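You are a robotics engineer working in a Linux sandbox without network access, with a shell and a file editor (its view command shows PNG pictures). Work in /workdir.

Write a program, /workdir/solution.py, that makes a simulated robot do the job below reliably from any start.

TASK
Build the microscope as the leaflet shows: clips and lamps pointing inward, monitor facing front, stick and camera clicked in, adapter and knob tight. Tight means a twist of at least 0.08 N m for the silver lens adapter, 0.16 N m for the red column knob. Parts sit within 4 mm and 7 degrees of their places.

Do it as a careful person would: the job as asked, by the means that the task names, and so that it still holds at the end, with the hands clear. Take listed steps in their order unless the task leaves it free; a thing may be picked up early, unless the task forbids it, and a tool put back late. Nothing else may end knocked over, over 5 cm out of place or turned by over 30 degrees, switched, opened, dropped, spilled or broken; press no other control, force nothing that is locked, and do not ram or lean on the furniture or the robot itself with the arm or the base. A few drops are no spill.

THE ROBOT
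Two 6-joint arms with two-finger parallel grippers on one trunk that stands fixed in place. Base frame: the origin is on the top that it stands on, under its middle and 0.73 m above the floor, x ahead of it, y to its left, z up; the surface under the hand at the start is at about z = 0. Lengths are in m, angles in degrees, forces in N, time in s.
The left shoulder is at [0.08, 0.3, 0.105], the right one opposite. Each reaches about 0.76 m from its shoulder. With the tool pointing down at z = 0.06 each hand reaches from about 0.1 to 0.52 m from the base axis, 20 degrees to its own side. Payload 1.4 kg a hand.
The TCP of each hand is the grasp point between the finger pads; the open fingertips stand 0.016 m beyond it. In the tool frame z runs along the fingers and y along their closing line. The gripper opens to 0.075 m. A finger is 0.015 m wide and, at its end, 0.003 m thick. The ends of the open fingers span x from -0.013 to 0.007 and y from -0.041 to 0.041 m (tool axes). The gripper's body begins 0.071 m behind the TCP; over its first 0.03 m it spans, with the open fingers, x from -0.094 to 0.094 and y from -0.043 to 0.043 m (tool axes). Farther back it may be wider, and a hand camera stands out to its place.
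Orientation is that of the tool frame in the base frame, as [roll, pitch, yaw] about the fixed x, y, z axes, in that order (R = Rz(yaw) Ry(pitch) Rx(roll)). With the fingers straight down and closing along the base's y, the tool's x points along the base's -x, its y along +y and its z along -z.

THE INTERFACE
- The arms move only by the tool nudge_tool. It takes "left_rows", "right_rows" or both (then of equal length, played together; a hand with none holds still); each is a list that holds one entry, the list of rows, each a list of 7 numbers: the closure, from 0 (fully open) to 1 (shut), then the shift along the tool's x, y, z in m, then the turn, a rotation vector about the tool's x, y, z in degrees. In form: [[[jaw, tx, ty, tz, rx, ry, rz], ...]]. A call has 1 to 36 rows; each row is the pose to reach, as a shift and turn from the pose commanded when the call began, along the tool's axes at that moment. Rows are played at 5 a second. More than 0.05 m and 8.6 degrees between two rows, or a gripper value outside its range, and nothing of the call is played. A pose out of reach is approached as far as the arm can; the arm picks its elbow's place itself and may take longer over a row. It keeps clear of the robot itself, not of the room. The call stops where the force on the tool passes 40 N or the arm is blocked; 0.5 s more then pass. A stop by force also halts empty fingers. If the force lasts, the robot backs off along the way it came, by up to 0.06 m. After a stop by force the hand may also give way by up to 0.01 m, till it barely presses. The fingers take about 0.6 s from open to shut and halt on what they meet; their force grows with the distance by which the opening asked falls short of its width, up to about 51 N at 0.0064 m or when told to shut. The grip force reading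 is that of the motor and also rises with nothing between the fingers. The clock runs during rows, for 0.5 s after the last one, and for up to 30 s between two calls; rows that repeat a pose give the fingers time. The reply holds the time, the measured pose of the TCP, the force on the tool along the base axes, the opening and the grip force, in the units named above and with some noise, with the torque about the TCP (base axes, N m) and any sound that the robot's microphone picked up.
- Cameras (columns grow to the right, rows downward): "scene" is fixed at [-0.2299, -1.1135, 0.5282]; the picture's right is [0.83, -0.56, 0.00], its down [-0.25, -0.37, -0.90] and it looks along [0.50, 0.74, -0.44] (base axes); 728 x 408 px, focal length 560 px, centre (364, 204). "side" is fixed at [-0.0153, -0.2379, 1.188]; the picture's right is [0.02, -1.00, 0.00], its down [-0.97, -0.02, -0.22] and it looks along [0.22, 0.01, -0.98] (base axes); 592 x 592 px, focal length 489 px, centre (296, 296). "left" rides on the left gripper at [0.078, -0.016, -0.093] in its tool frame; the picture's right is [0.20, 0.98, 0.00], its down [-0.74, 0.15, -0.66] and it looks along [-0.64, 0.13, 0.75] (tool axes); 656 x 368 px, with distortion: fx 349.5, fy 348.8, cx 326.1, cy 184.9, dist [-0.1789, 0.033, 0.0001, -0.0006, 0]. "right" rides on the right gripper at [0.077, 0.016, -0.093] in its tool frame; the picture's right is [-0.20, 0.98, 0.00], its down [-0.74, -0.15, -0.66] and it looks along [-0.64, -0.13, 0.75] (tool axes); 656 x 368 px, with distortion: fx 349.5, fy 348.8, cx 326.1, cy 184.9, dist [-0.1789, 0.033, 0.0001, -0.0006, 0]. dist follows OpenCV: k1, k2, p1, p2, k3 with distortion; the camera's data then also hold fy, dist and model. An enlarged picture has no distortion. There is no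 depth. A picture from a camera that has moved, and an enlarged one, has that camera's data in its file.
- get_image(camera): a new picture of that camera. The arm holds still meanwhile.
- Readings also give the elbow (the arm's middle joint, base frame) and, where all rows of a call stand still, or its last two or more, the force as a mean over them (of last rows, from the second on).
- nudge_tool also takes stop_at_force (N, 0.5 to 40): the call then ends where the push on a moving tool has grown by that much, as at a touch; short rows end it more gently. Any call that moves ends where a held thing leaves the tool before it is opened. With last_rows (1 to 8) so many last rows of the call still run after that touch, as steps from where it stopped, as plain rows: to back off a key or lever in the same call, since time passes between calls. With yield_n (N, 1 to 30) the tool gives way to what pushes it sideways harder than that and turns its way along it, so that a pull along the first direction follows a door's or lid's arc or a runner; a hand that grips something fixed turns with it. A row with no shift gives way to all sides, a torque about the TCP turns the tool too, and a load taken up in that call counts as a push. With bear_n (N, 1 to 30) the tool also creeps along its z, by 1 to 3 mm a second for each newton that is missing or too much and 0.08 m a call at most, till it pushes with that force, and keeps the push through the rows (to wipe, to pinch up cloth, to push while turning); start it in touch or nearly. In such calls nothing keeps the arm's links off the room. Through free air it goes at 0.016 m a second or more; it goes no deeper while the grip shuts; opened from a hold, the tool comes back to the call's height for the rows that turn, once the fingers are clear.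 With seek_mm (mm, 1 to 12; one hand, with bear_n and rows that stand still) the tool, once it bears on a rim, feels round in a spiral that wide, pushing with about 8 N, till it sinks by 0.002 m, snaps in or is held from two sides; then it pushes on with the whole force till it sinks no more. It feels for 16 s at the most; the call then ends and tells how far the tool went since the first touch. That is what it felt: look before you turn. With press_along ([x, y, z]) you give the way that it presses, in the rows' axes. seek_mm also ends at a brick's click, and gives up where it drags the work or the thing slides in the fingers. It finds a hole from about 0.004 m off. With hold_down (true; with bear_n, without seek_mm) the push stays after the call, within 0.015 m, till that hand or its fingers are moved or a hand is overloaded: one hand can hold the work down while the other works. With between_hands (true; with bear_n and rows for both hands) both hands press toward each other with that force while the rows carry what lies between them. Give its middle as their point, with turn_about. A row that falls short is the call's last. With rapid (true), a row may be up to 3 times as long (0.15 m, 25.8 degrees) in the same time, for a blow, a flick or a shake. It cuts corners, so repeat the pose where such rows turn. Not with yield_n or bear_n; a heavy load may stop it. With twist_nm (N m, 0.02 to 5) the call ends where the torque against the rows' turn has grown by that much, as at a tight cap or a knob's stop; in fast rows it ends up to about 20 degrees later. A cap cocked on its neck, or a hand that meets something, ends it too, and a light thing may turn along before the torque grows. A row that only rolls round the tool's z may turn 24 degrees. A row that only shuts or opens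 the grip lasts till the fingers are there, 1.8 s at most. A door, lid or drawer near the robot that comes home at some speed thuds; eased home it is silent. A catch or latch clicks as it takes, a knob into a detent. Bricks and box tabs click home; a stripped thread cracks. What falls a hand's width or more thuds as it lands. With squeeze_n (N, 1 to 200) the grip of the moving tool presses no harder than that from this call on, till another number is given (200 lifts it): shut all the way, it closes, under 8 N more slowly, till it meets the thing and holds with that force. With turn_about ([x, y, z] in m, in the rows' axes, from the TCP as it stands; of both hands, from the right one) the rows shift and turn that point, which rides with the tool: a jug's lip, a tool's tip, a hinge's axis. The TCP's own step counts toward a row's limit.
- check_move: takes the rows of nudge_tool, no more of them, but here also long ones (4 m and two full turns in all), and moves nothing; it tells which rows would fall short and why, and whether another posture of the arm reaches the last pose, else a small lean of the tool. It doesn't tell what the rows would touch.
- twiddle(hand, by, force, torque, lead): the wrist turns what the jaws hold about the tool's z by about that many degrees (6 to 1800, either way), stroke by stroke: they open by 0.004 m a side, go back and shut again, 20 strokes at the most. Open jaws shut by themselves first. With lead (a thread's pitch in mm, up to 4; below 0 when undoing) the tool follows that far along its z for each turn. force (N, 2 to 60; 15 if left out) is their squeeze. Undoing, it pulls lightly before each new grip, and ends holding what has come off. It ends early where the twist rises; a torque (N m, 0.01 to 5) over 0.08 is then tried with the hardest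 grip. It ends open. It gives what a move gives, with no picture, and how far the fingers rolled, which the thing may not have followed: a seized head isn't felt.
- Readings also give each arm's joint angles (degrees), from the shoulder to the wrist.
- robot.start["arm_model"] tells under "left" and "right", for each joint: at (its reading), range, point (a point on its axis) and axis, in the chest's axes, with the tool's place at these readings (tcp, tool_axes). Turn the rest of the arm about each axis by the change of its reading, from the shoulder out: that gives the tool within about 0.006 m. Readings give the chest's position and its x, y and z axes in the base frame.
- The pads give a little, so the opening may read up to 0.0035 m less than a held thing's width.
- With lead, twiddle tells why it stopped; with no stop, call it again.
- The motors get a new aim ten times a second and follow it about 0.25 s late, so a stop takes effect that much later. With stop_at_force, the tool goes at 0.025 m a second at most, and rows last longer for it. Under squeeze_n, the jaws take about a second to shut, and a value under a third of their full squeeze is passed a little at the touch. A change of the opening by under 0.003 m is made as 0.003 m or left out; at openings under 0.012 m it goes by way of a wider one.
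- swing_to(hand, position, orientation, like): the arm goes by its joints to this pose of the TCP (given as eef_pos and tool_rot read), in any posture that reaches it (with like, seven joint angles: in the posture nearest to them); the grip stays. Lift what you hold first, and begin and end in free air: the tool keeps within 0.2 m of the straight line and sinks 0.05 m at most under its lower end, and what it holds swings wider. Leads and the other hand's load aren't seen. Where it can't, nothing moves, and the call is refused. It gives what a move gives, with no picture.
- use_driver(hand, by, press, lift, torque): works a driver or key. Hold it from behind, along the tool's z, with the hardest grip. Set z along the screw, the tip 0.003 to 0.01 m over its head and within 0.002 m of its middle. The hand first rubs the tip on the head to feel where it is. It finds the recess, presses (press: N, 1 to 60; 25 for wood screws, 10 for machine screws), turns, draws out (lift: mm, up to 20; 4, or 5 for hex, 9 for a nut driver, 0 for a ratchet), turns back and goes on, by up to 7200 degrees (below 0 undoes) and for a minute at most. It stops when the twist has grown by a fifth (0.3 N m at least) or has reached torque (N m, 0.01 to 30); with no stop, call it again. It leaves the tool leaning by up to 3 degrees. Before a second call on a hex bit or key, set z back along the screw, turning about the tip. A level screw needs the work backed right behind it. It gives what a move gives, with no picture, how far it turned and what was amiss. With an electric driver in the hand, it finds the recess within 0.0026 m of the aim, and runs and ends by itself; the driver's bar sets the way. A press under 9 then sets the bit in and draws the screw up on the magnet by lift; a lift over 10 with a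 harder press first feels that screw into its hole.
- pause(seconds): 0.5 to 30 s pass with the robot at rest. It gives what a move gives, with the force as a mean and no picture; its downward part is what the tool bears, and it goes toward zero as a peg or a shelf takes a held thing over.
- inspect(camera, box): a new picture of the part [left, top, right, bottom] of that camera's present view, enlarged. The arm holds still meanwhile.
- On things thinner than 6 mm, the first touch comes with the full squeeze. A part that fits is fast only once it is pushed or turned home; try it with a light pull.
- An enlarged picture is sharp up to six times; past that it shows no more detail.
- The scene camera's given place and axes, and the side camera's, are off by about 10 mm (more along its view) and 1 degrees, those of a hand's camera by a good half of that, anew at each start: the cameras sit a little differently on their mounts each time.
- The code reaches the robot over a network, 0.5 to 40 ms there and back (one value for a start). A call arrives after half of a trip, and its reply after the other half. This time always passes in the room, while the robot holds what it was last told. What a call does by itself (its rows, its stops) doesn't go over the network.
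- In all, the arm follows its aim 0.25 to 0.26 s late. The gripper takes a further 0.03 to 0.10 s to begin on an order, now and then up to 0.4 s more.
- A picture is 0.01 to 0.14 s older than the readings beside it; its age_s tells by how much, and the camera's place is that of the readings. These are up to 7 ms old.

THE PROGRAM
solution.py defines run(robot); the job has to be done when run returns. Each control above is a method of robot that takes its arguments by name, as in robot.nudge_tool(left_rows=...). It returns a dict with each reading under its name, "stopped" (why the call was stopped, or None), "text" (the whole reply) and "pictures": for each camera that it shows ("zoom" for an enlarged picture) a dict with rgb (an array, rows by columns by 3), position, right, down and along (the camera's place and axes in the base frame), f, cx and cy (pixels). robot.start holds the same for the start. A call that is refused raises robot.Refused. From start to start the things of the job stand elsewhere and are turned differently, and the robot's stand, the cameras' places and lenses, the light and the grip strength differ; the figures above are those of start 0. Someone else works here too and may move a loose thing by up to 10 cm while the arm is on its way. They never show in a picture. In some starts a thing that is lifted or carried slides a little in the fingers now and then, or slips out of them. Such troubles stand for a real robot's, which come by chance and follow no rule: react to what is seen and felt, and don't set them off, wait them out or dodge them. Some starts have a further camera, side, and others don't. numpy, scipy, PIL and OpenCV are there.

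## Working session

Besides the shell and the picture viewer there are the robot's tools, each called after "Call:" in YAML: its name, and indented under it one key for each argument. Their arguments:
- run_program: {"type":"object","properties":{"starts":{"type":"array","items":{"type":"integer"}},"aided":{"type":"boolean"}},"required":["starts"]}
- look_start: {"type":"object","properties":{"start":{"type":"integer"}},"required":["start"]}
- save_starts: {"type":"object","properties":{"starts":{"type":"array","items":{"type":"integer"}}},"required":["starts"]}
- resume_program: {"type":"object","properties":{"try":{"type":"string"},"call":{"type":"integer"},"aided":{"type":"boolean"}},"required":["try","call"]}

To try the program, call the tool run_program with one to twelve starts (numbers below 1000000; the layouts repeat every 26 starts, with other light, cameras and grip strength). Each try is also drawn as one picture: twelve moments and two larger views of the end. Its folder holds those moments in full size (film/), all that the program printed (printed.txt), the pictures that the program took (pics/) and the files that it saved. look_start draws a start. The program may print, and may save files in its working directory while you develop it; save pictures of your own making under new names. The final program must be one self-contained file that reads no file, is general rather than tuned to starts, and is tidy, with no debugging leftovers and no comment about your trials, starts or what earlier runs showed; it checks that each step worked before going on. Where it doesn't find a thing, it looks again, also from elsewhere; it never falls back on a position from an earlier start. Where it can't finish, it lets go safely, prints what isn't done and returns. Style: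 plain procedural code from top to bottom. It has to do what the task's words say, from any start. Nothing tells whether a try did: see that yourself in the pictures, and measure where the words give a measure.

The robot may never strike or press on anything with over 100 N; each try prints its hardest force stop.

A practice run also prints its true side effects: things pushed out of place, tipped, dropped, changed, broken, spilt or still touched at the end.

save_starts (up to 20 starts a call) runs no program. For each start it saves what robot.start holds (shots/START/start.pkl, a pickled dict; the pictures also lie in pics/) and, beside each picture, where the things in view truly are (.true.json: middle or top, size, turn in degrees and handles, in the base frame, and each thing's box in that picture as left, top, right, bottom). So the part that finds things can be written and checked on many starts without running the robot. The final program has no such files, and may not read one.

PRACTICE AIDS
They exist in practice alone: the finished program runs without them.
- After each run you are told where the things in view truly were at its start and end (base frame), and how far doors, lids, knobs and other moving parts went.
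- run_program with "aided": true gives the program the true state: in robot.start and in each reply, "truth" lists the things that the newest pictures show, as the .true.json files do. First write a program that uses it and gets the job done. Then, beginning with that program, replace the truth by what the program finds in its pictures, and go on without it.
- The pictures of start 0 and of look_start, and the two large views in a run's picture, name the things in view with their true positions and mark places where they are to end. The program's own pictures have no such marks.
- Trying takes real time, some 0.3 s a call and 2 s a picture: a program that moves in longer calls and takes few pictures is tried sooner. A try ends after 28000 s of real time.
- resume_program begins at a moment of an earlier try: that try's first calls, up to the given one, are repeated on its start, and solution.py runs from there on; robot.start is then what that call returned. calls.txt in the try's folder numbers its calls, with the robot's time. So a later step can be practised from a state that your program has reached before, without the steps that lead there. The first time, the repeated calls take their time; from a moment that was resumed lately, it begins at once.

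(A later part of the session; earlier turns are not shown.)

View /workdir/tmp/a.png

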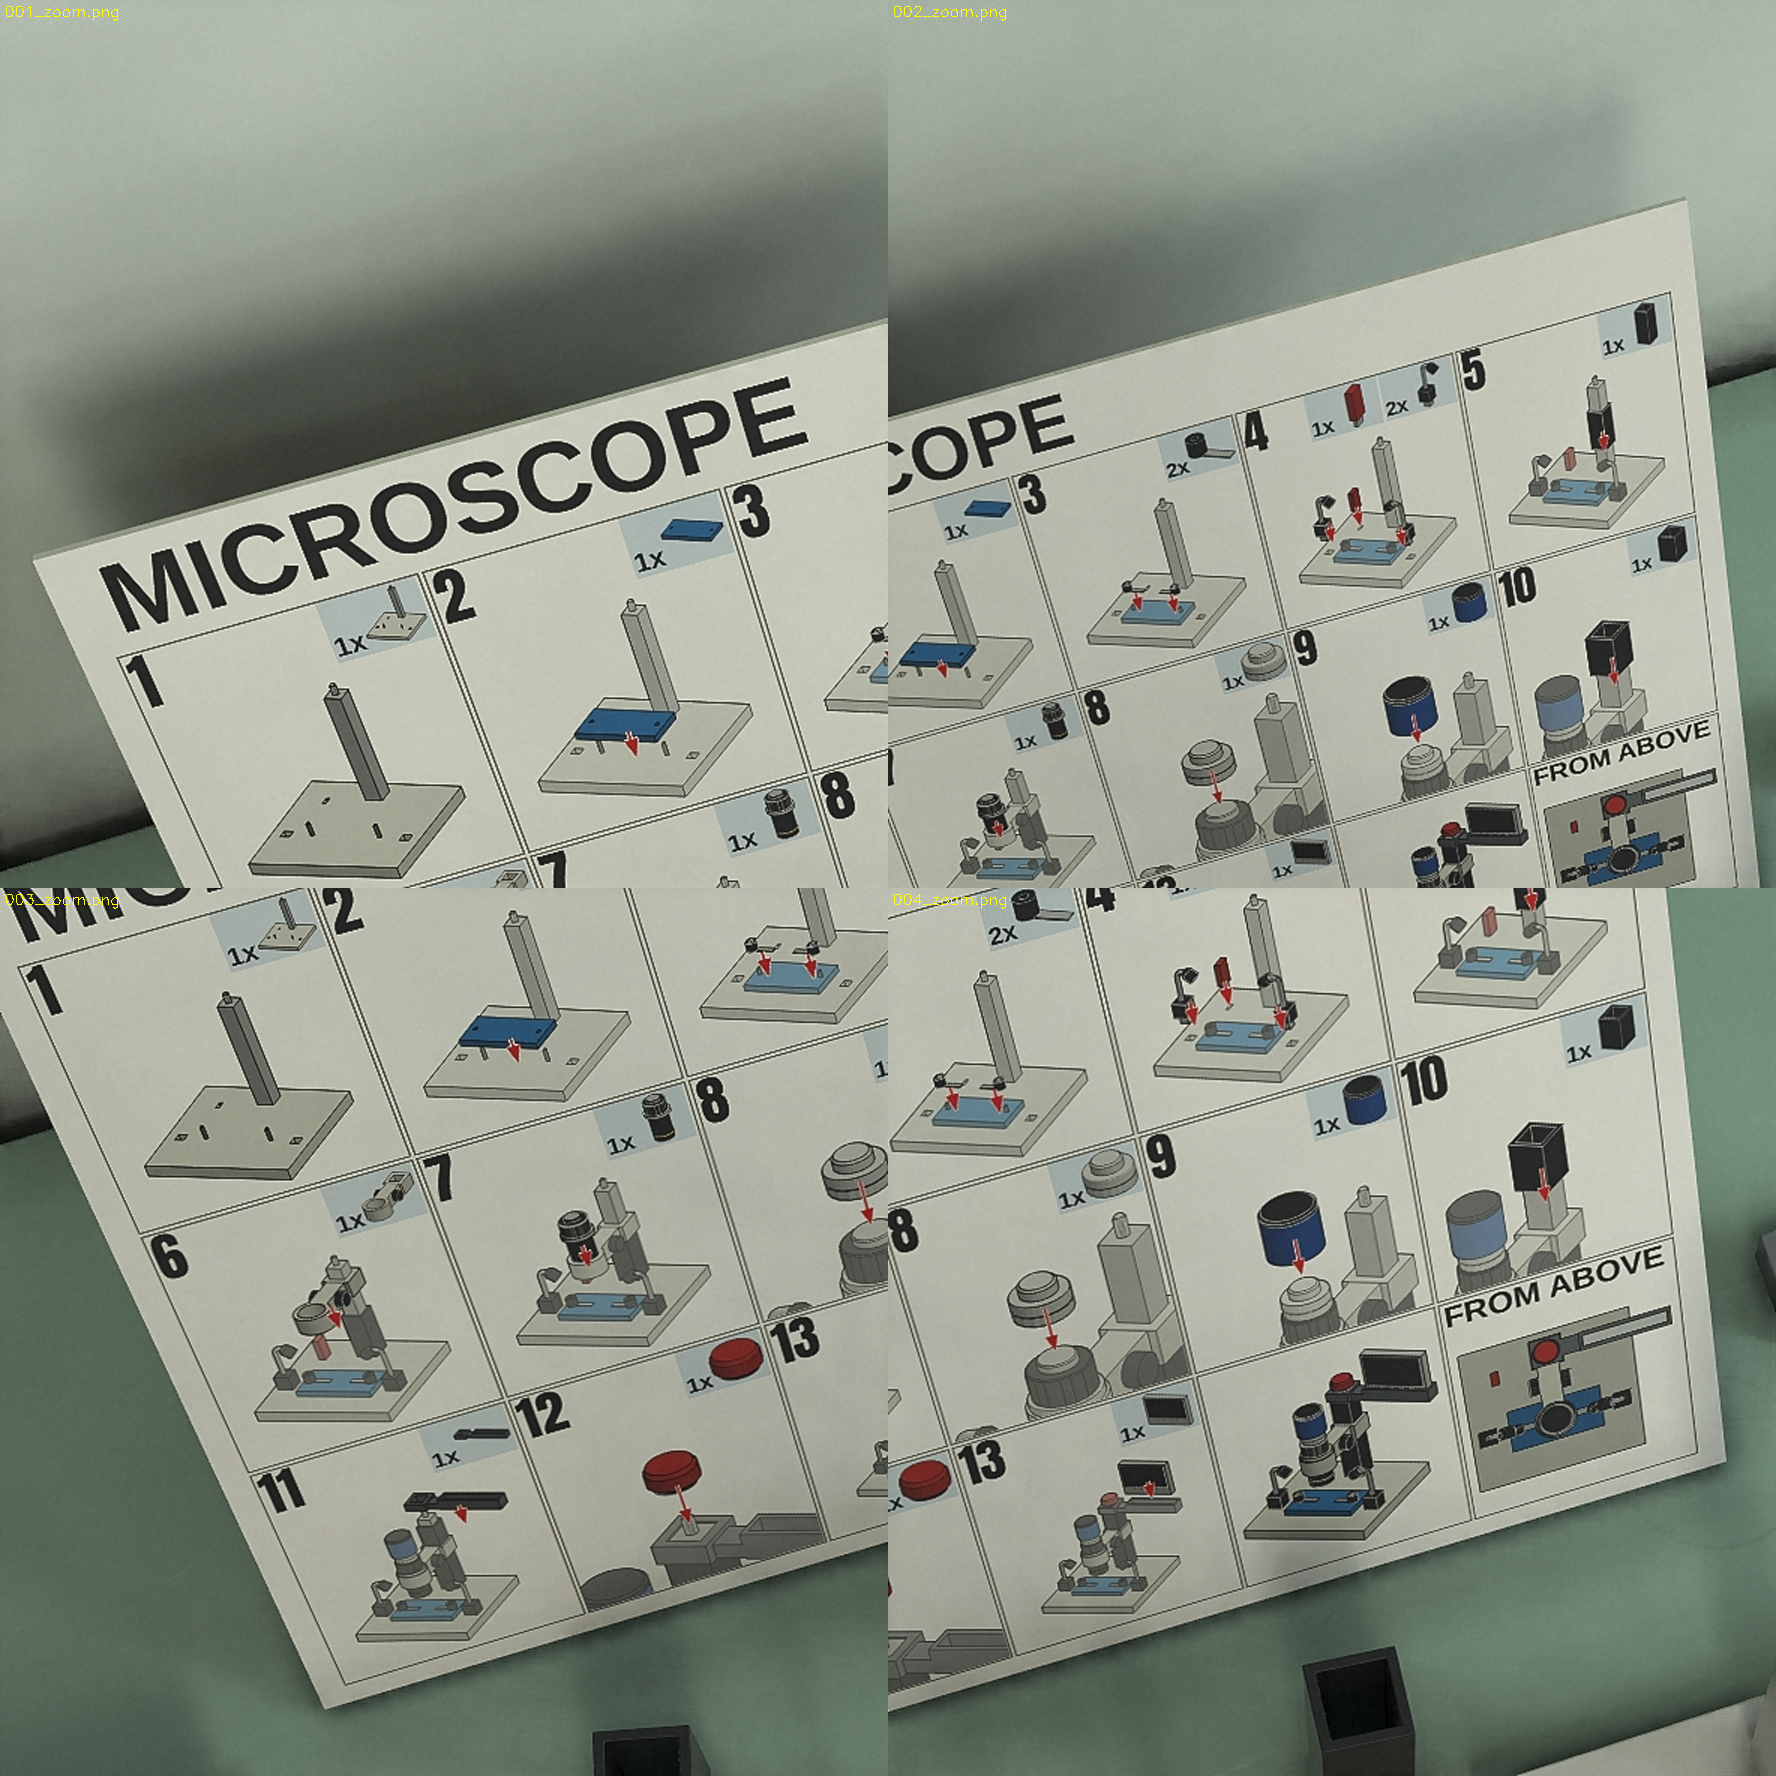

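View /workdir/tmp/b.png

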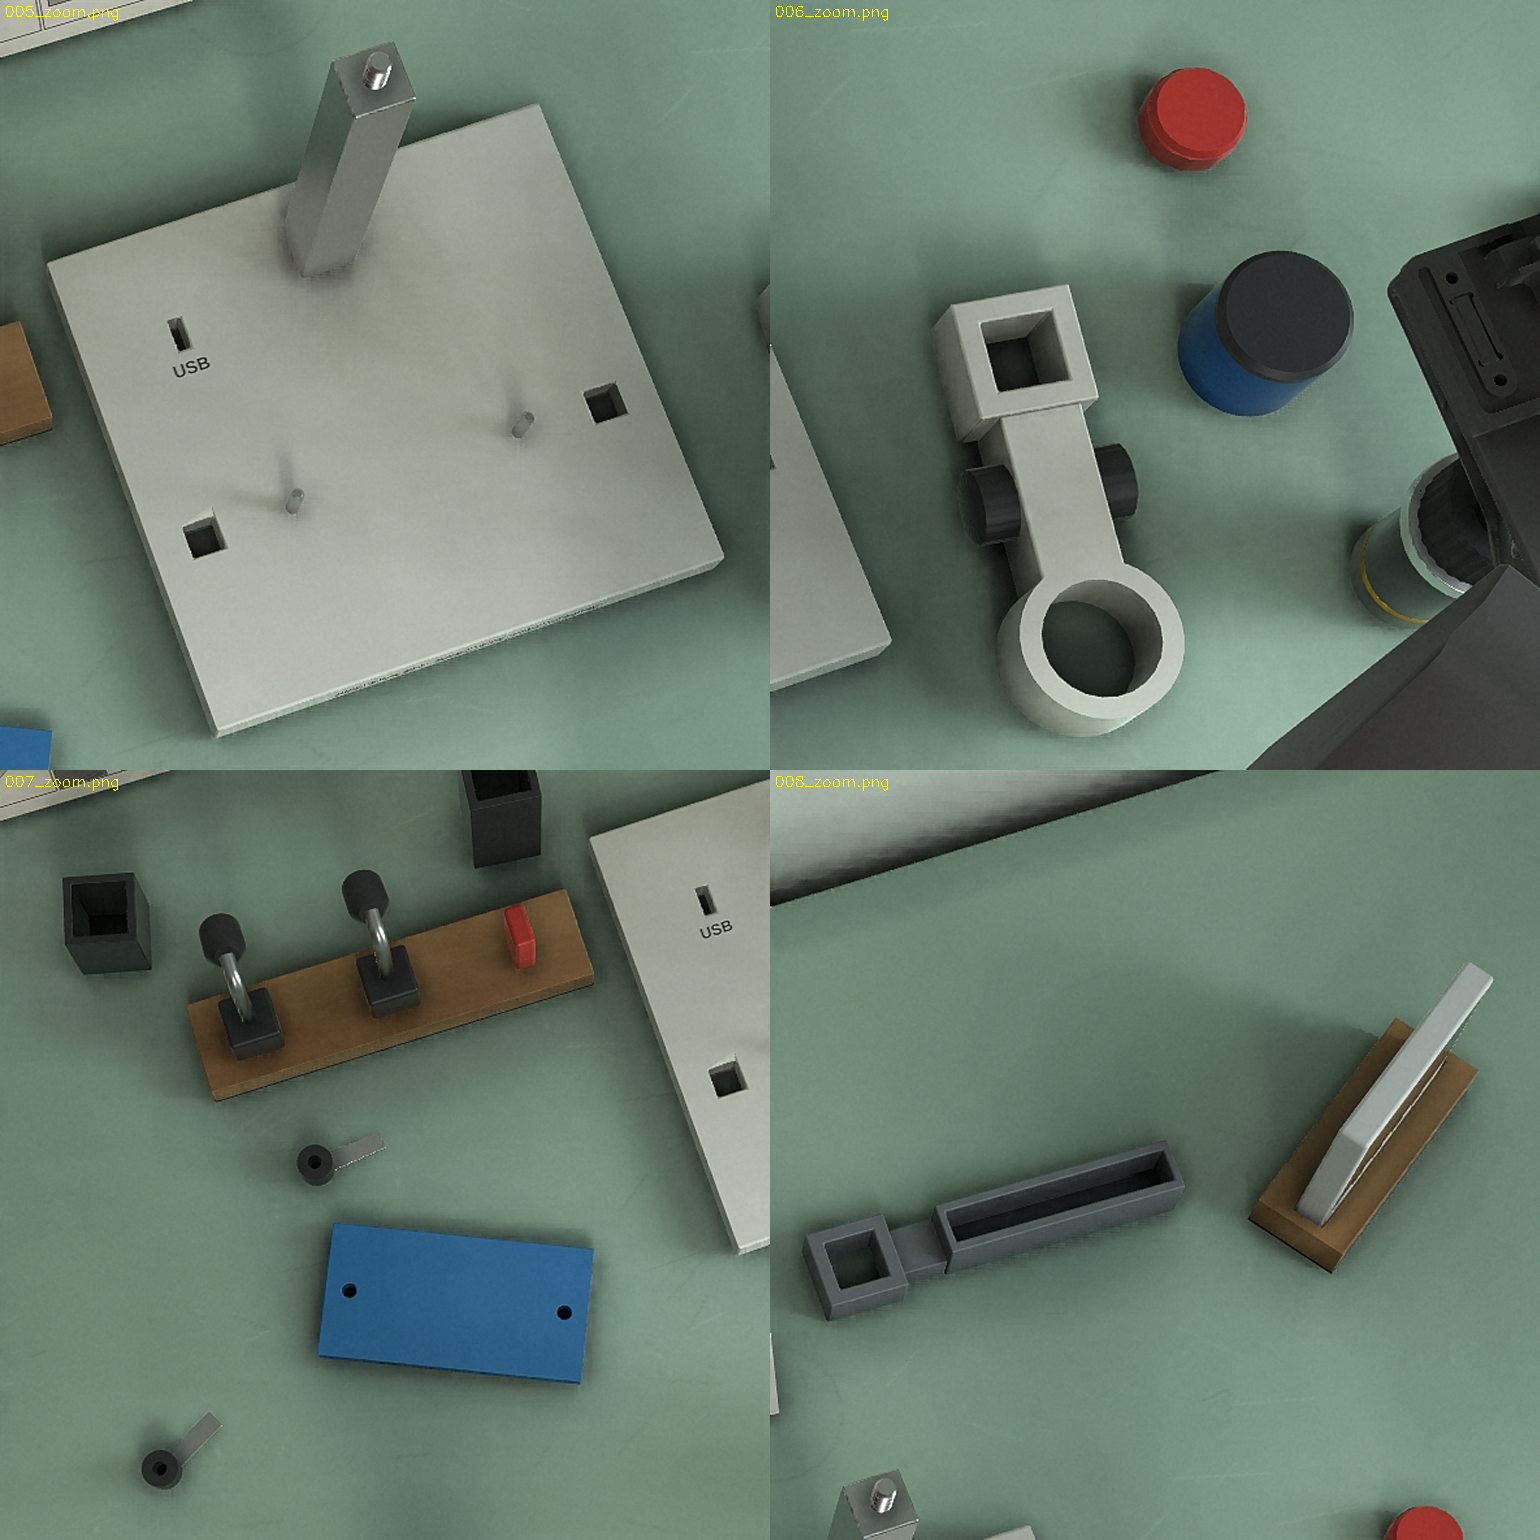

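View /workdir/runs/004_start5/film.png

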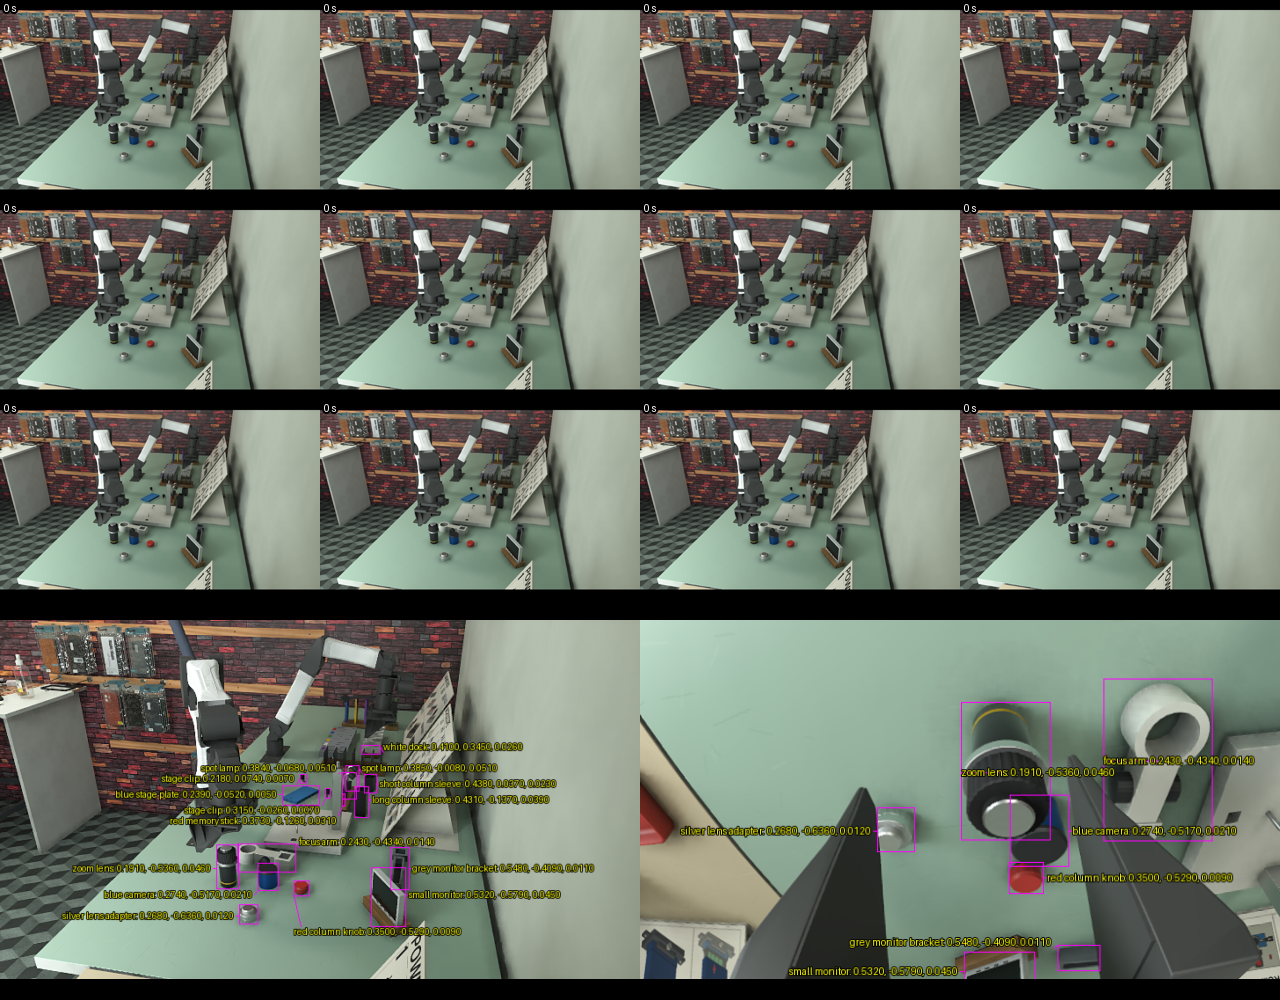

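```bash
cd /workdir
cat > dev/kin0.py <<'EOF'
import pickle, numpy as np
from scipy.spatial.transform import Rotation as Rot
np.set_printoptions(precision=4,suppress=True,linewidth=160)
for s in (0,1,5):
  d=pickle.load(open(f'shots/{s}/start.pkl','rb'))
  for h in ('left','right'):
    m=d['arm_model'][h]
    def fk(q):
        T=np.eye(4); out=[]
        for i in range(7):
            out.append((T[:3,:3]@m['point'][i]+T[:3,3],T[:3,:3]@m['axis'][i]))
            a=np.array(m['axis'][i]); p=np.array(m['point'][i])
            if not a.any(): continue
            R=Rot.from_rotvec(a/np.linalg.norm(a)*np.radians(q[i]-m['at'][i])).as_matrix()
            S=np.eye(4); S[:3,:3]=R; S[:3,3]=p-R@p; T=T@S
        return T[:3,:3]@m['tcp']+T[:3,3], T[:3,:3]@np.array(m['tool_axes']).T,out
    p,R,o=fk([0,0,0,90,90,90,0])
    print(s,h,p,R.ravel())
    if s==0:
        for a in o: print('   ',a)
EOF
python3 dev/kin0.py
cat > solution.py <<'EOF'
import numpy as np, time, os, pickle
def run(robot):
    print(os.getcwd(), os.path.exists('/workdir/dev/kin0.py'), os.cpu_count())
    def show(tag,r):
        print(tag, r['time_s'], r['right_eef_pos'], r['right_tool_rot'], r['right_joint angles'], r['right_contact_force'], r['stopped'])
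    show('start',robot.start)
    t=time.time()
    r=robot.nudge_tool(right_rows=[[[0,0,0,-0.02,0,0,0],[0,0,0,-0.04,0,0,0]]]); print(time.time()-t); print(r['text']); print(r.keys(), r['pictures'].keys())
    r=robot.check_move(right_rows=[[[0,0,0,-0.02,0,0,0],[0,0,0,-0.1,0,0,0]]]); print(r)
    for ax in (1,2,3):
        for sg in (1,-1):
            for i in range(8):
                row=[0.]*7; row[ax]=0.001*sg
                r=robot.nudge_tool(right_rows=[[row]]); show(f'{ax} {sg}',r)
    print(time.time()-t)
    r=robot.pause(seconds=2); show('pause',r)
    for ax in (4,5,6):
        for sg in (1,-1):
            for i in range(6):
                row=[0.]*7; row[ax]=0.5*sg
                r=robot.nudge_tool(right_rows=[[row]]); show(f'{ax} {sg}',r)
    t=time.time()
    r=robot.get_image(camera='right'); print(time.time()-t); print(r['text']); t=time.time()
    r=robot.inspect(camera='right',box=[0,0,656,368]); print(time.time()-t); print(r['text'],{k:(v if k!='rgb' else v.shape) for k,v in r['pictures']['zoom'].items()}, r.keys()); t=time.time()
    r=robot.inspect(camera='right',box=[164,92,492,276]); print(time.time()-t); print(r['text'],{k:(v if k!='rgb' else v.shape) for k,v in r['pictures']['zoom'].items()}); t=time.time()
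    r=robot.inspect(camera='right',box=[0,0,200,200]); print(time.time()-t); print(r['text'],{k:(v if k!='rgb' else v.shape) for k,v in r['pictures']['zoom'].items()}); t=time.time()
    r=robot.swing_to(hand='right',position=[0.25,-0.45,0.25],orientation=[180,30,150]); print(time.time()-t); print(r['text'])
EOF
```

```text
0 left [0.2809 0.3    0.0838] [-1.     -0.0001  0.0001  0.      1.      0.     -0.0001  0.0001 -1.    ]
    (array([ 0.06  ,  0.3   , -0.0409]), array([ 0.,  0., -1.]))
    (array([0.08, 0.3 , 0.  ]), array([0., 1., 0.]))
    (array([0.08, 0.3 , 0.  ]), array([0., 0., 0.]))
    (array([0.08 , 0.3  , 0.264]), array([0., 1., 0.]))
    (array([0.325 , 0.3   , 0.3241]), array([0., 1., 0.]))
    (array([0.3644, 0.3   , 0.2501]), array([ 1.    , -0.    ,  0.0001]))
    (array([0.3249, 0.3   , 0.2148]), array([-0.0001, -0.    ,  1.    ]))
0 right [ 0.281  -0.3     0.0838] [-1.     -0.0001 -0.     -0.0001  1.     -0.0001  0.     -0.     -1.    ]
    (array([ 0.06  , -0.3   , -0.0409]), array([0., 0., 1.]))
    (array([ 0.08, -0.3 ,  0.  ]), array([0., 1., 0.]))
    (array([ 0.08, -0.3 ,  0.  ]), array([0., 0., 0.]))
    (array([ 0.08 , -0.3  ,  0.264]), array([0., 1., 0.]))
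    (array([ 0.3249, -0.3   ,  0.324 ]), array([0., 1., 0.]))
    (array([ 0.3645, -0.3   ,  0.2501]), array([-1.,  0.,  0.]))
    (array([ 0.325 , -0.3   ,  0.2148]), array([-0.    , -0.0001, -1.    ]))
1 left [0.281  0.3    0.0838] [-1.      0.0001 -0.      0.0001  1.     -0.0001  0.0001 -0.     -1.    ]
1 right [ 0.2809 -0.3     0.0837] [-1.      0.     -0.0001  0.0001  1.     -0.      0.      0.     -1.    ]
5 left [0.281  0.3    0.0838] [-1.      0.0001  0.0002  0.0001  1.     -0.     -0.0002 -0.     -1.    ]
5 right [ 0.2811 -0.3     0.0838] [-1.      0.      0.     -0.      1.     -0.0001  0.     -0.0001 -1.    ]
```

Call:
run_program:
  starts: [5]

```text
start 5: the program ran to its end; ended at 66 s after 92 calls; force stops 0; side effects: none; picture: runs/005_start5/film.png
truly, at the start (base frame, m): blue stage plate middle [0.239, -0.052, 0.005], turned -115.0 degrees; stage clip middle [0.315, -0.026, 0.007], turned -84.0 degrees; spot lamp middle [0.385, -0.008, 0.051], turned -1.0 degrees; stage clip middle [0.218, 0.074, 0.007], turned -63.0 degrees; spot lamp middle [0.384, -0.068, 0.051], turned -1.0 degrees; long column sleeve middle [0.431, -0.137, 0.039], turned -96.0 degrees; short column sleeve middle [0.438, 0.037, 0.023], turned -105.0 degrees; focus arm middle [0.243, -0.434, 0.014], turned -98.0 degrees; zoom lens middle [0.191, -0.536, 0.046], turned -70.0 degrees; grey monitor bracket middle [0.548, -0.409, 0.011], turned -92.0 degrees; small monitor middle [0.532, -0.579, 0.045], turned -56.0 degrees; red memory stick middle [0.373, -0.126, 0.031], turned -91.0 degrees; silver lens adapter middle [0.268, -0.636, 0.012], turned -79.0 degrees; blue camera middle [0.274, -0.517, 0.021], turned -85.0 degrees; red column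 knob middle [0.35, -0.529, 0.009], turned -106.0 degrees; white dock middle [0.41, 0.345, 0.026], turned -90.0 degrees
truly, at the end (base frame, m): blue stage plate middle [0.239, -0.052, 0.005], turned -115.0 degrees; stage clip middle [0.315, -0.026, 0.007], turned -84.0 degrees; spot lamp middle [0.385, -0.008, 0.051], turned -1.0 degrees; stage clip middle [0.218, 0.074, 0.007], turned -63.0 degrees; spot lamp middle [0.384, -0.068, 0.051], turned -1.0 degrees; long column sleeve middle [0.431, -0.137, 0.039], turned -96.0 degrees; short column sleeve middle [0.438, 0.037, 0.023], turned -105.0 degrees; focus arm middle [0.243, -0.434, 0.014], turned -98.0 degrees; zoom lens middle [0.191, -0.536, 0.046], turned -70.0 degrees; grey monitor bracket middle [0.548, -0.409, 0.011], turned -92.0 degrees; small monitor middle [0.532, -0.579, 0.045], turned -56.0 degrees; red memory stick middle [0.373, -0.126, 0.031], turned -91.0 degrees; silver lens adapter middle [0.268, -0.636, 0.012], turned -79.0 degrees; blue camera middle [0.274, -0.517, 0.021], turned -85.0 degrees; red column knob middle [0.35, -0.529, 0.009], turned -106.0 degrees; white dock middle [0.41, 0.345, 0.026], turned -90.0 degrees
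] [-59.5, 4.0, 0.0, 92.0, 84.5, 90.8, -57.0] [1.0, 1.0, 0.1] None
6 -1 62.2 [0.1597, -0.5456, 0.1629] [-180.0, -0.9, 177.8] [-59.4, 4.0, 0.0, 92.0, 84.5, 90.8, -57.2] [-0.5, -0.7, 0.4] None
6 -1 62.9 [0.1603, -0.5457, 0.1629] [-180.0, -0.9, 178.1] [-59.3, 3.9, 0.0, 92.0, 84.5, 90.8, -57.4] [1.7, -3.8, 2.0] None
6 -1 63.6 [0.1604, -0.5459, 0.1629] [180.0, -0.9, 178.4] [-59.3, 3.9, 0.0, 92.1, 84.5, 90.8, -57.6] [1.7, -2.5, 0.5] None
6 -1 64.4 [0.1603, -0.5463, 0.1631] [180.0, -0.9, 179.0] [-59.3, 3.9, 0.0, 92.1, 84.5, 90.7, -58.2] [0.4, -2.1, 1.2] None
6 -1 65.1 [0.1598, -0.5467, 0.1627] [-179.9, -0.8, 179.6] [-59.4, 3.7, 0.0, 92.3, 84.3, 90.8, -59.0] [1.2, -2.4, 1.5] None
0.8966639041900635
taken
0.5323464870452881
0.78 times; it has an f, cx and cy of its own {'position': array([ 0.0831, -0.5297,  0.2574]), 'right': array([ 0.2104,  0.9776, -0.0046]), 'down': array([ 0.7469, -0.1577,  0.6459]), 'along': array([ 0.6308, -0.1394, -0.7633]), 'f': 271.9, 'cx': 324.2, 'cy': 187.5, 'age_s': 0.026, 'rgb': (373, 656, 3)} dict_keys(['stopped', 'text', '0.78 times; it has an f, cx and cy of its own', 'pictures'])
0.5602903366088867
1.89 times; it has an f, cx and cy of its own {'position': array([ 0.0831, -0.5297,  0.2574]), 'right': array([ 0.2104,  0.9776, -0.0046]), 'down': array([ 0.7469, -0.1577,  0.6459]), 'along': array([ 0.6308, -0.1394, -0.7634]), 'f': 660.6, 'cx': 323.4, 'cy': 188.3, 'age_s': 0.056, 'rgb': (373, 656, 3)}
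0.44727587699890137
1.46 times; it has an f, cx and cy of its own {'position': array([ 0.0831, -0.5297,  0.2574]), 'right': array([ 0.2104,  0.9776, -0.0046]), 'down': array([ 0.7469, -0.1577,  0.6459]), 'along': array([ 0.6308, -0.1394, -0.7634]), 'f': 510.4, 'cx': 627.5, 'cy': 346.3, 'age_s': 0.042, 'rgb': (373, 656, 3)}
0.7569139003753662
time_s: 66.2
left_eef_pos: [0.3979, 0.2951, 0.1152]
left_tool_rot: [-179.5, -0.3, 180.0]
left_contact_force: [1.8, 0.2, 0.4]
left_wrist_torque: [0.02, 0.01, 0.0]
left_opening: 0.075
left_gripper_force: 0.1
left_joint angles: [0.5, 24.9, 0.0, 76.5, 78.9, 89.5, 0.5]
left_elbow: [0.1909, 0.2988, 0.3449]
right_eef_pos: [0.2472, -0.4509, 0.2454]
right_tool_rot: [-179.6, 28.8, 149.9]
right_contact_force: [-0.7, -1.6, -2.9]
right_wrist_torque: [-0.01, 0.03, 0.05]
right_opening: 0.075
right_gripper_force: 0.1
right_joint angles: [-40.3, -17.1, 0.0, 92.4, 76.3, 85.5, -9.0]
right_elbow: [0.0159, -0.263, 0.3569]
chest position: [0.0001, -0.0, 0.105]
chest axes: [[1.0, 0.0, 0.0], [0.0, 1.0, 0.0], [0.0, 0.0, 1.0]]
```

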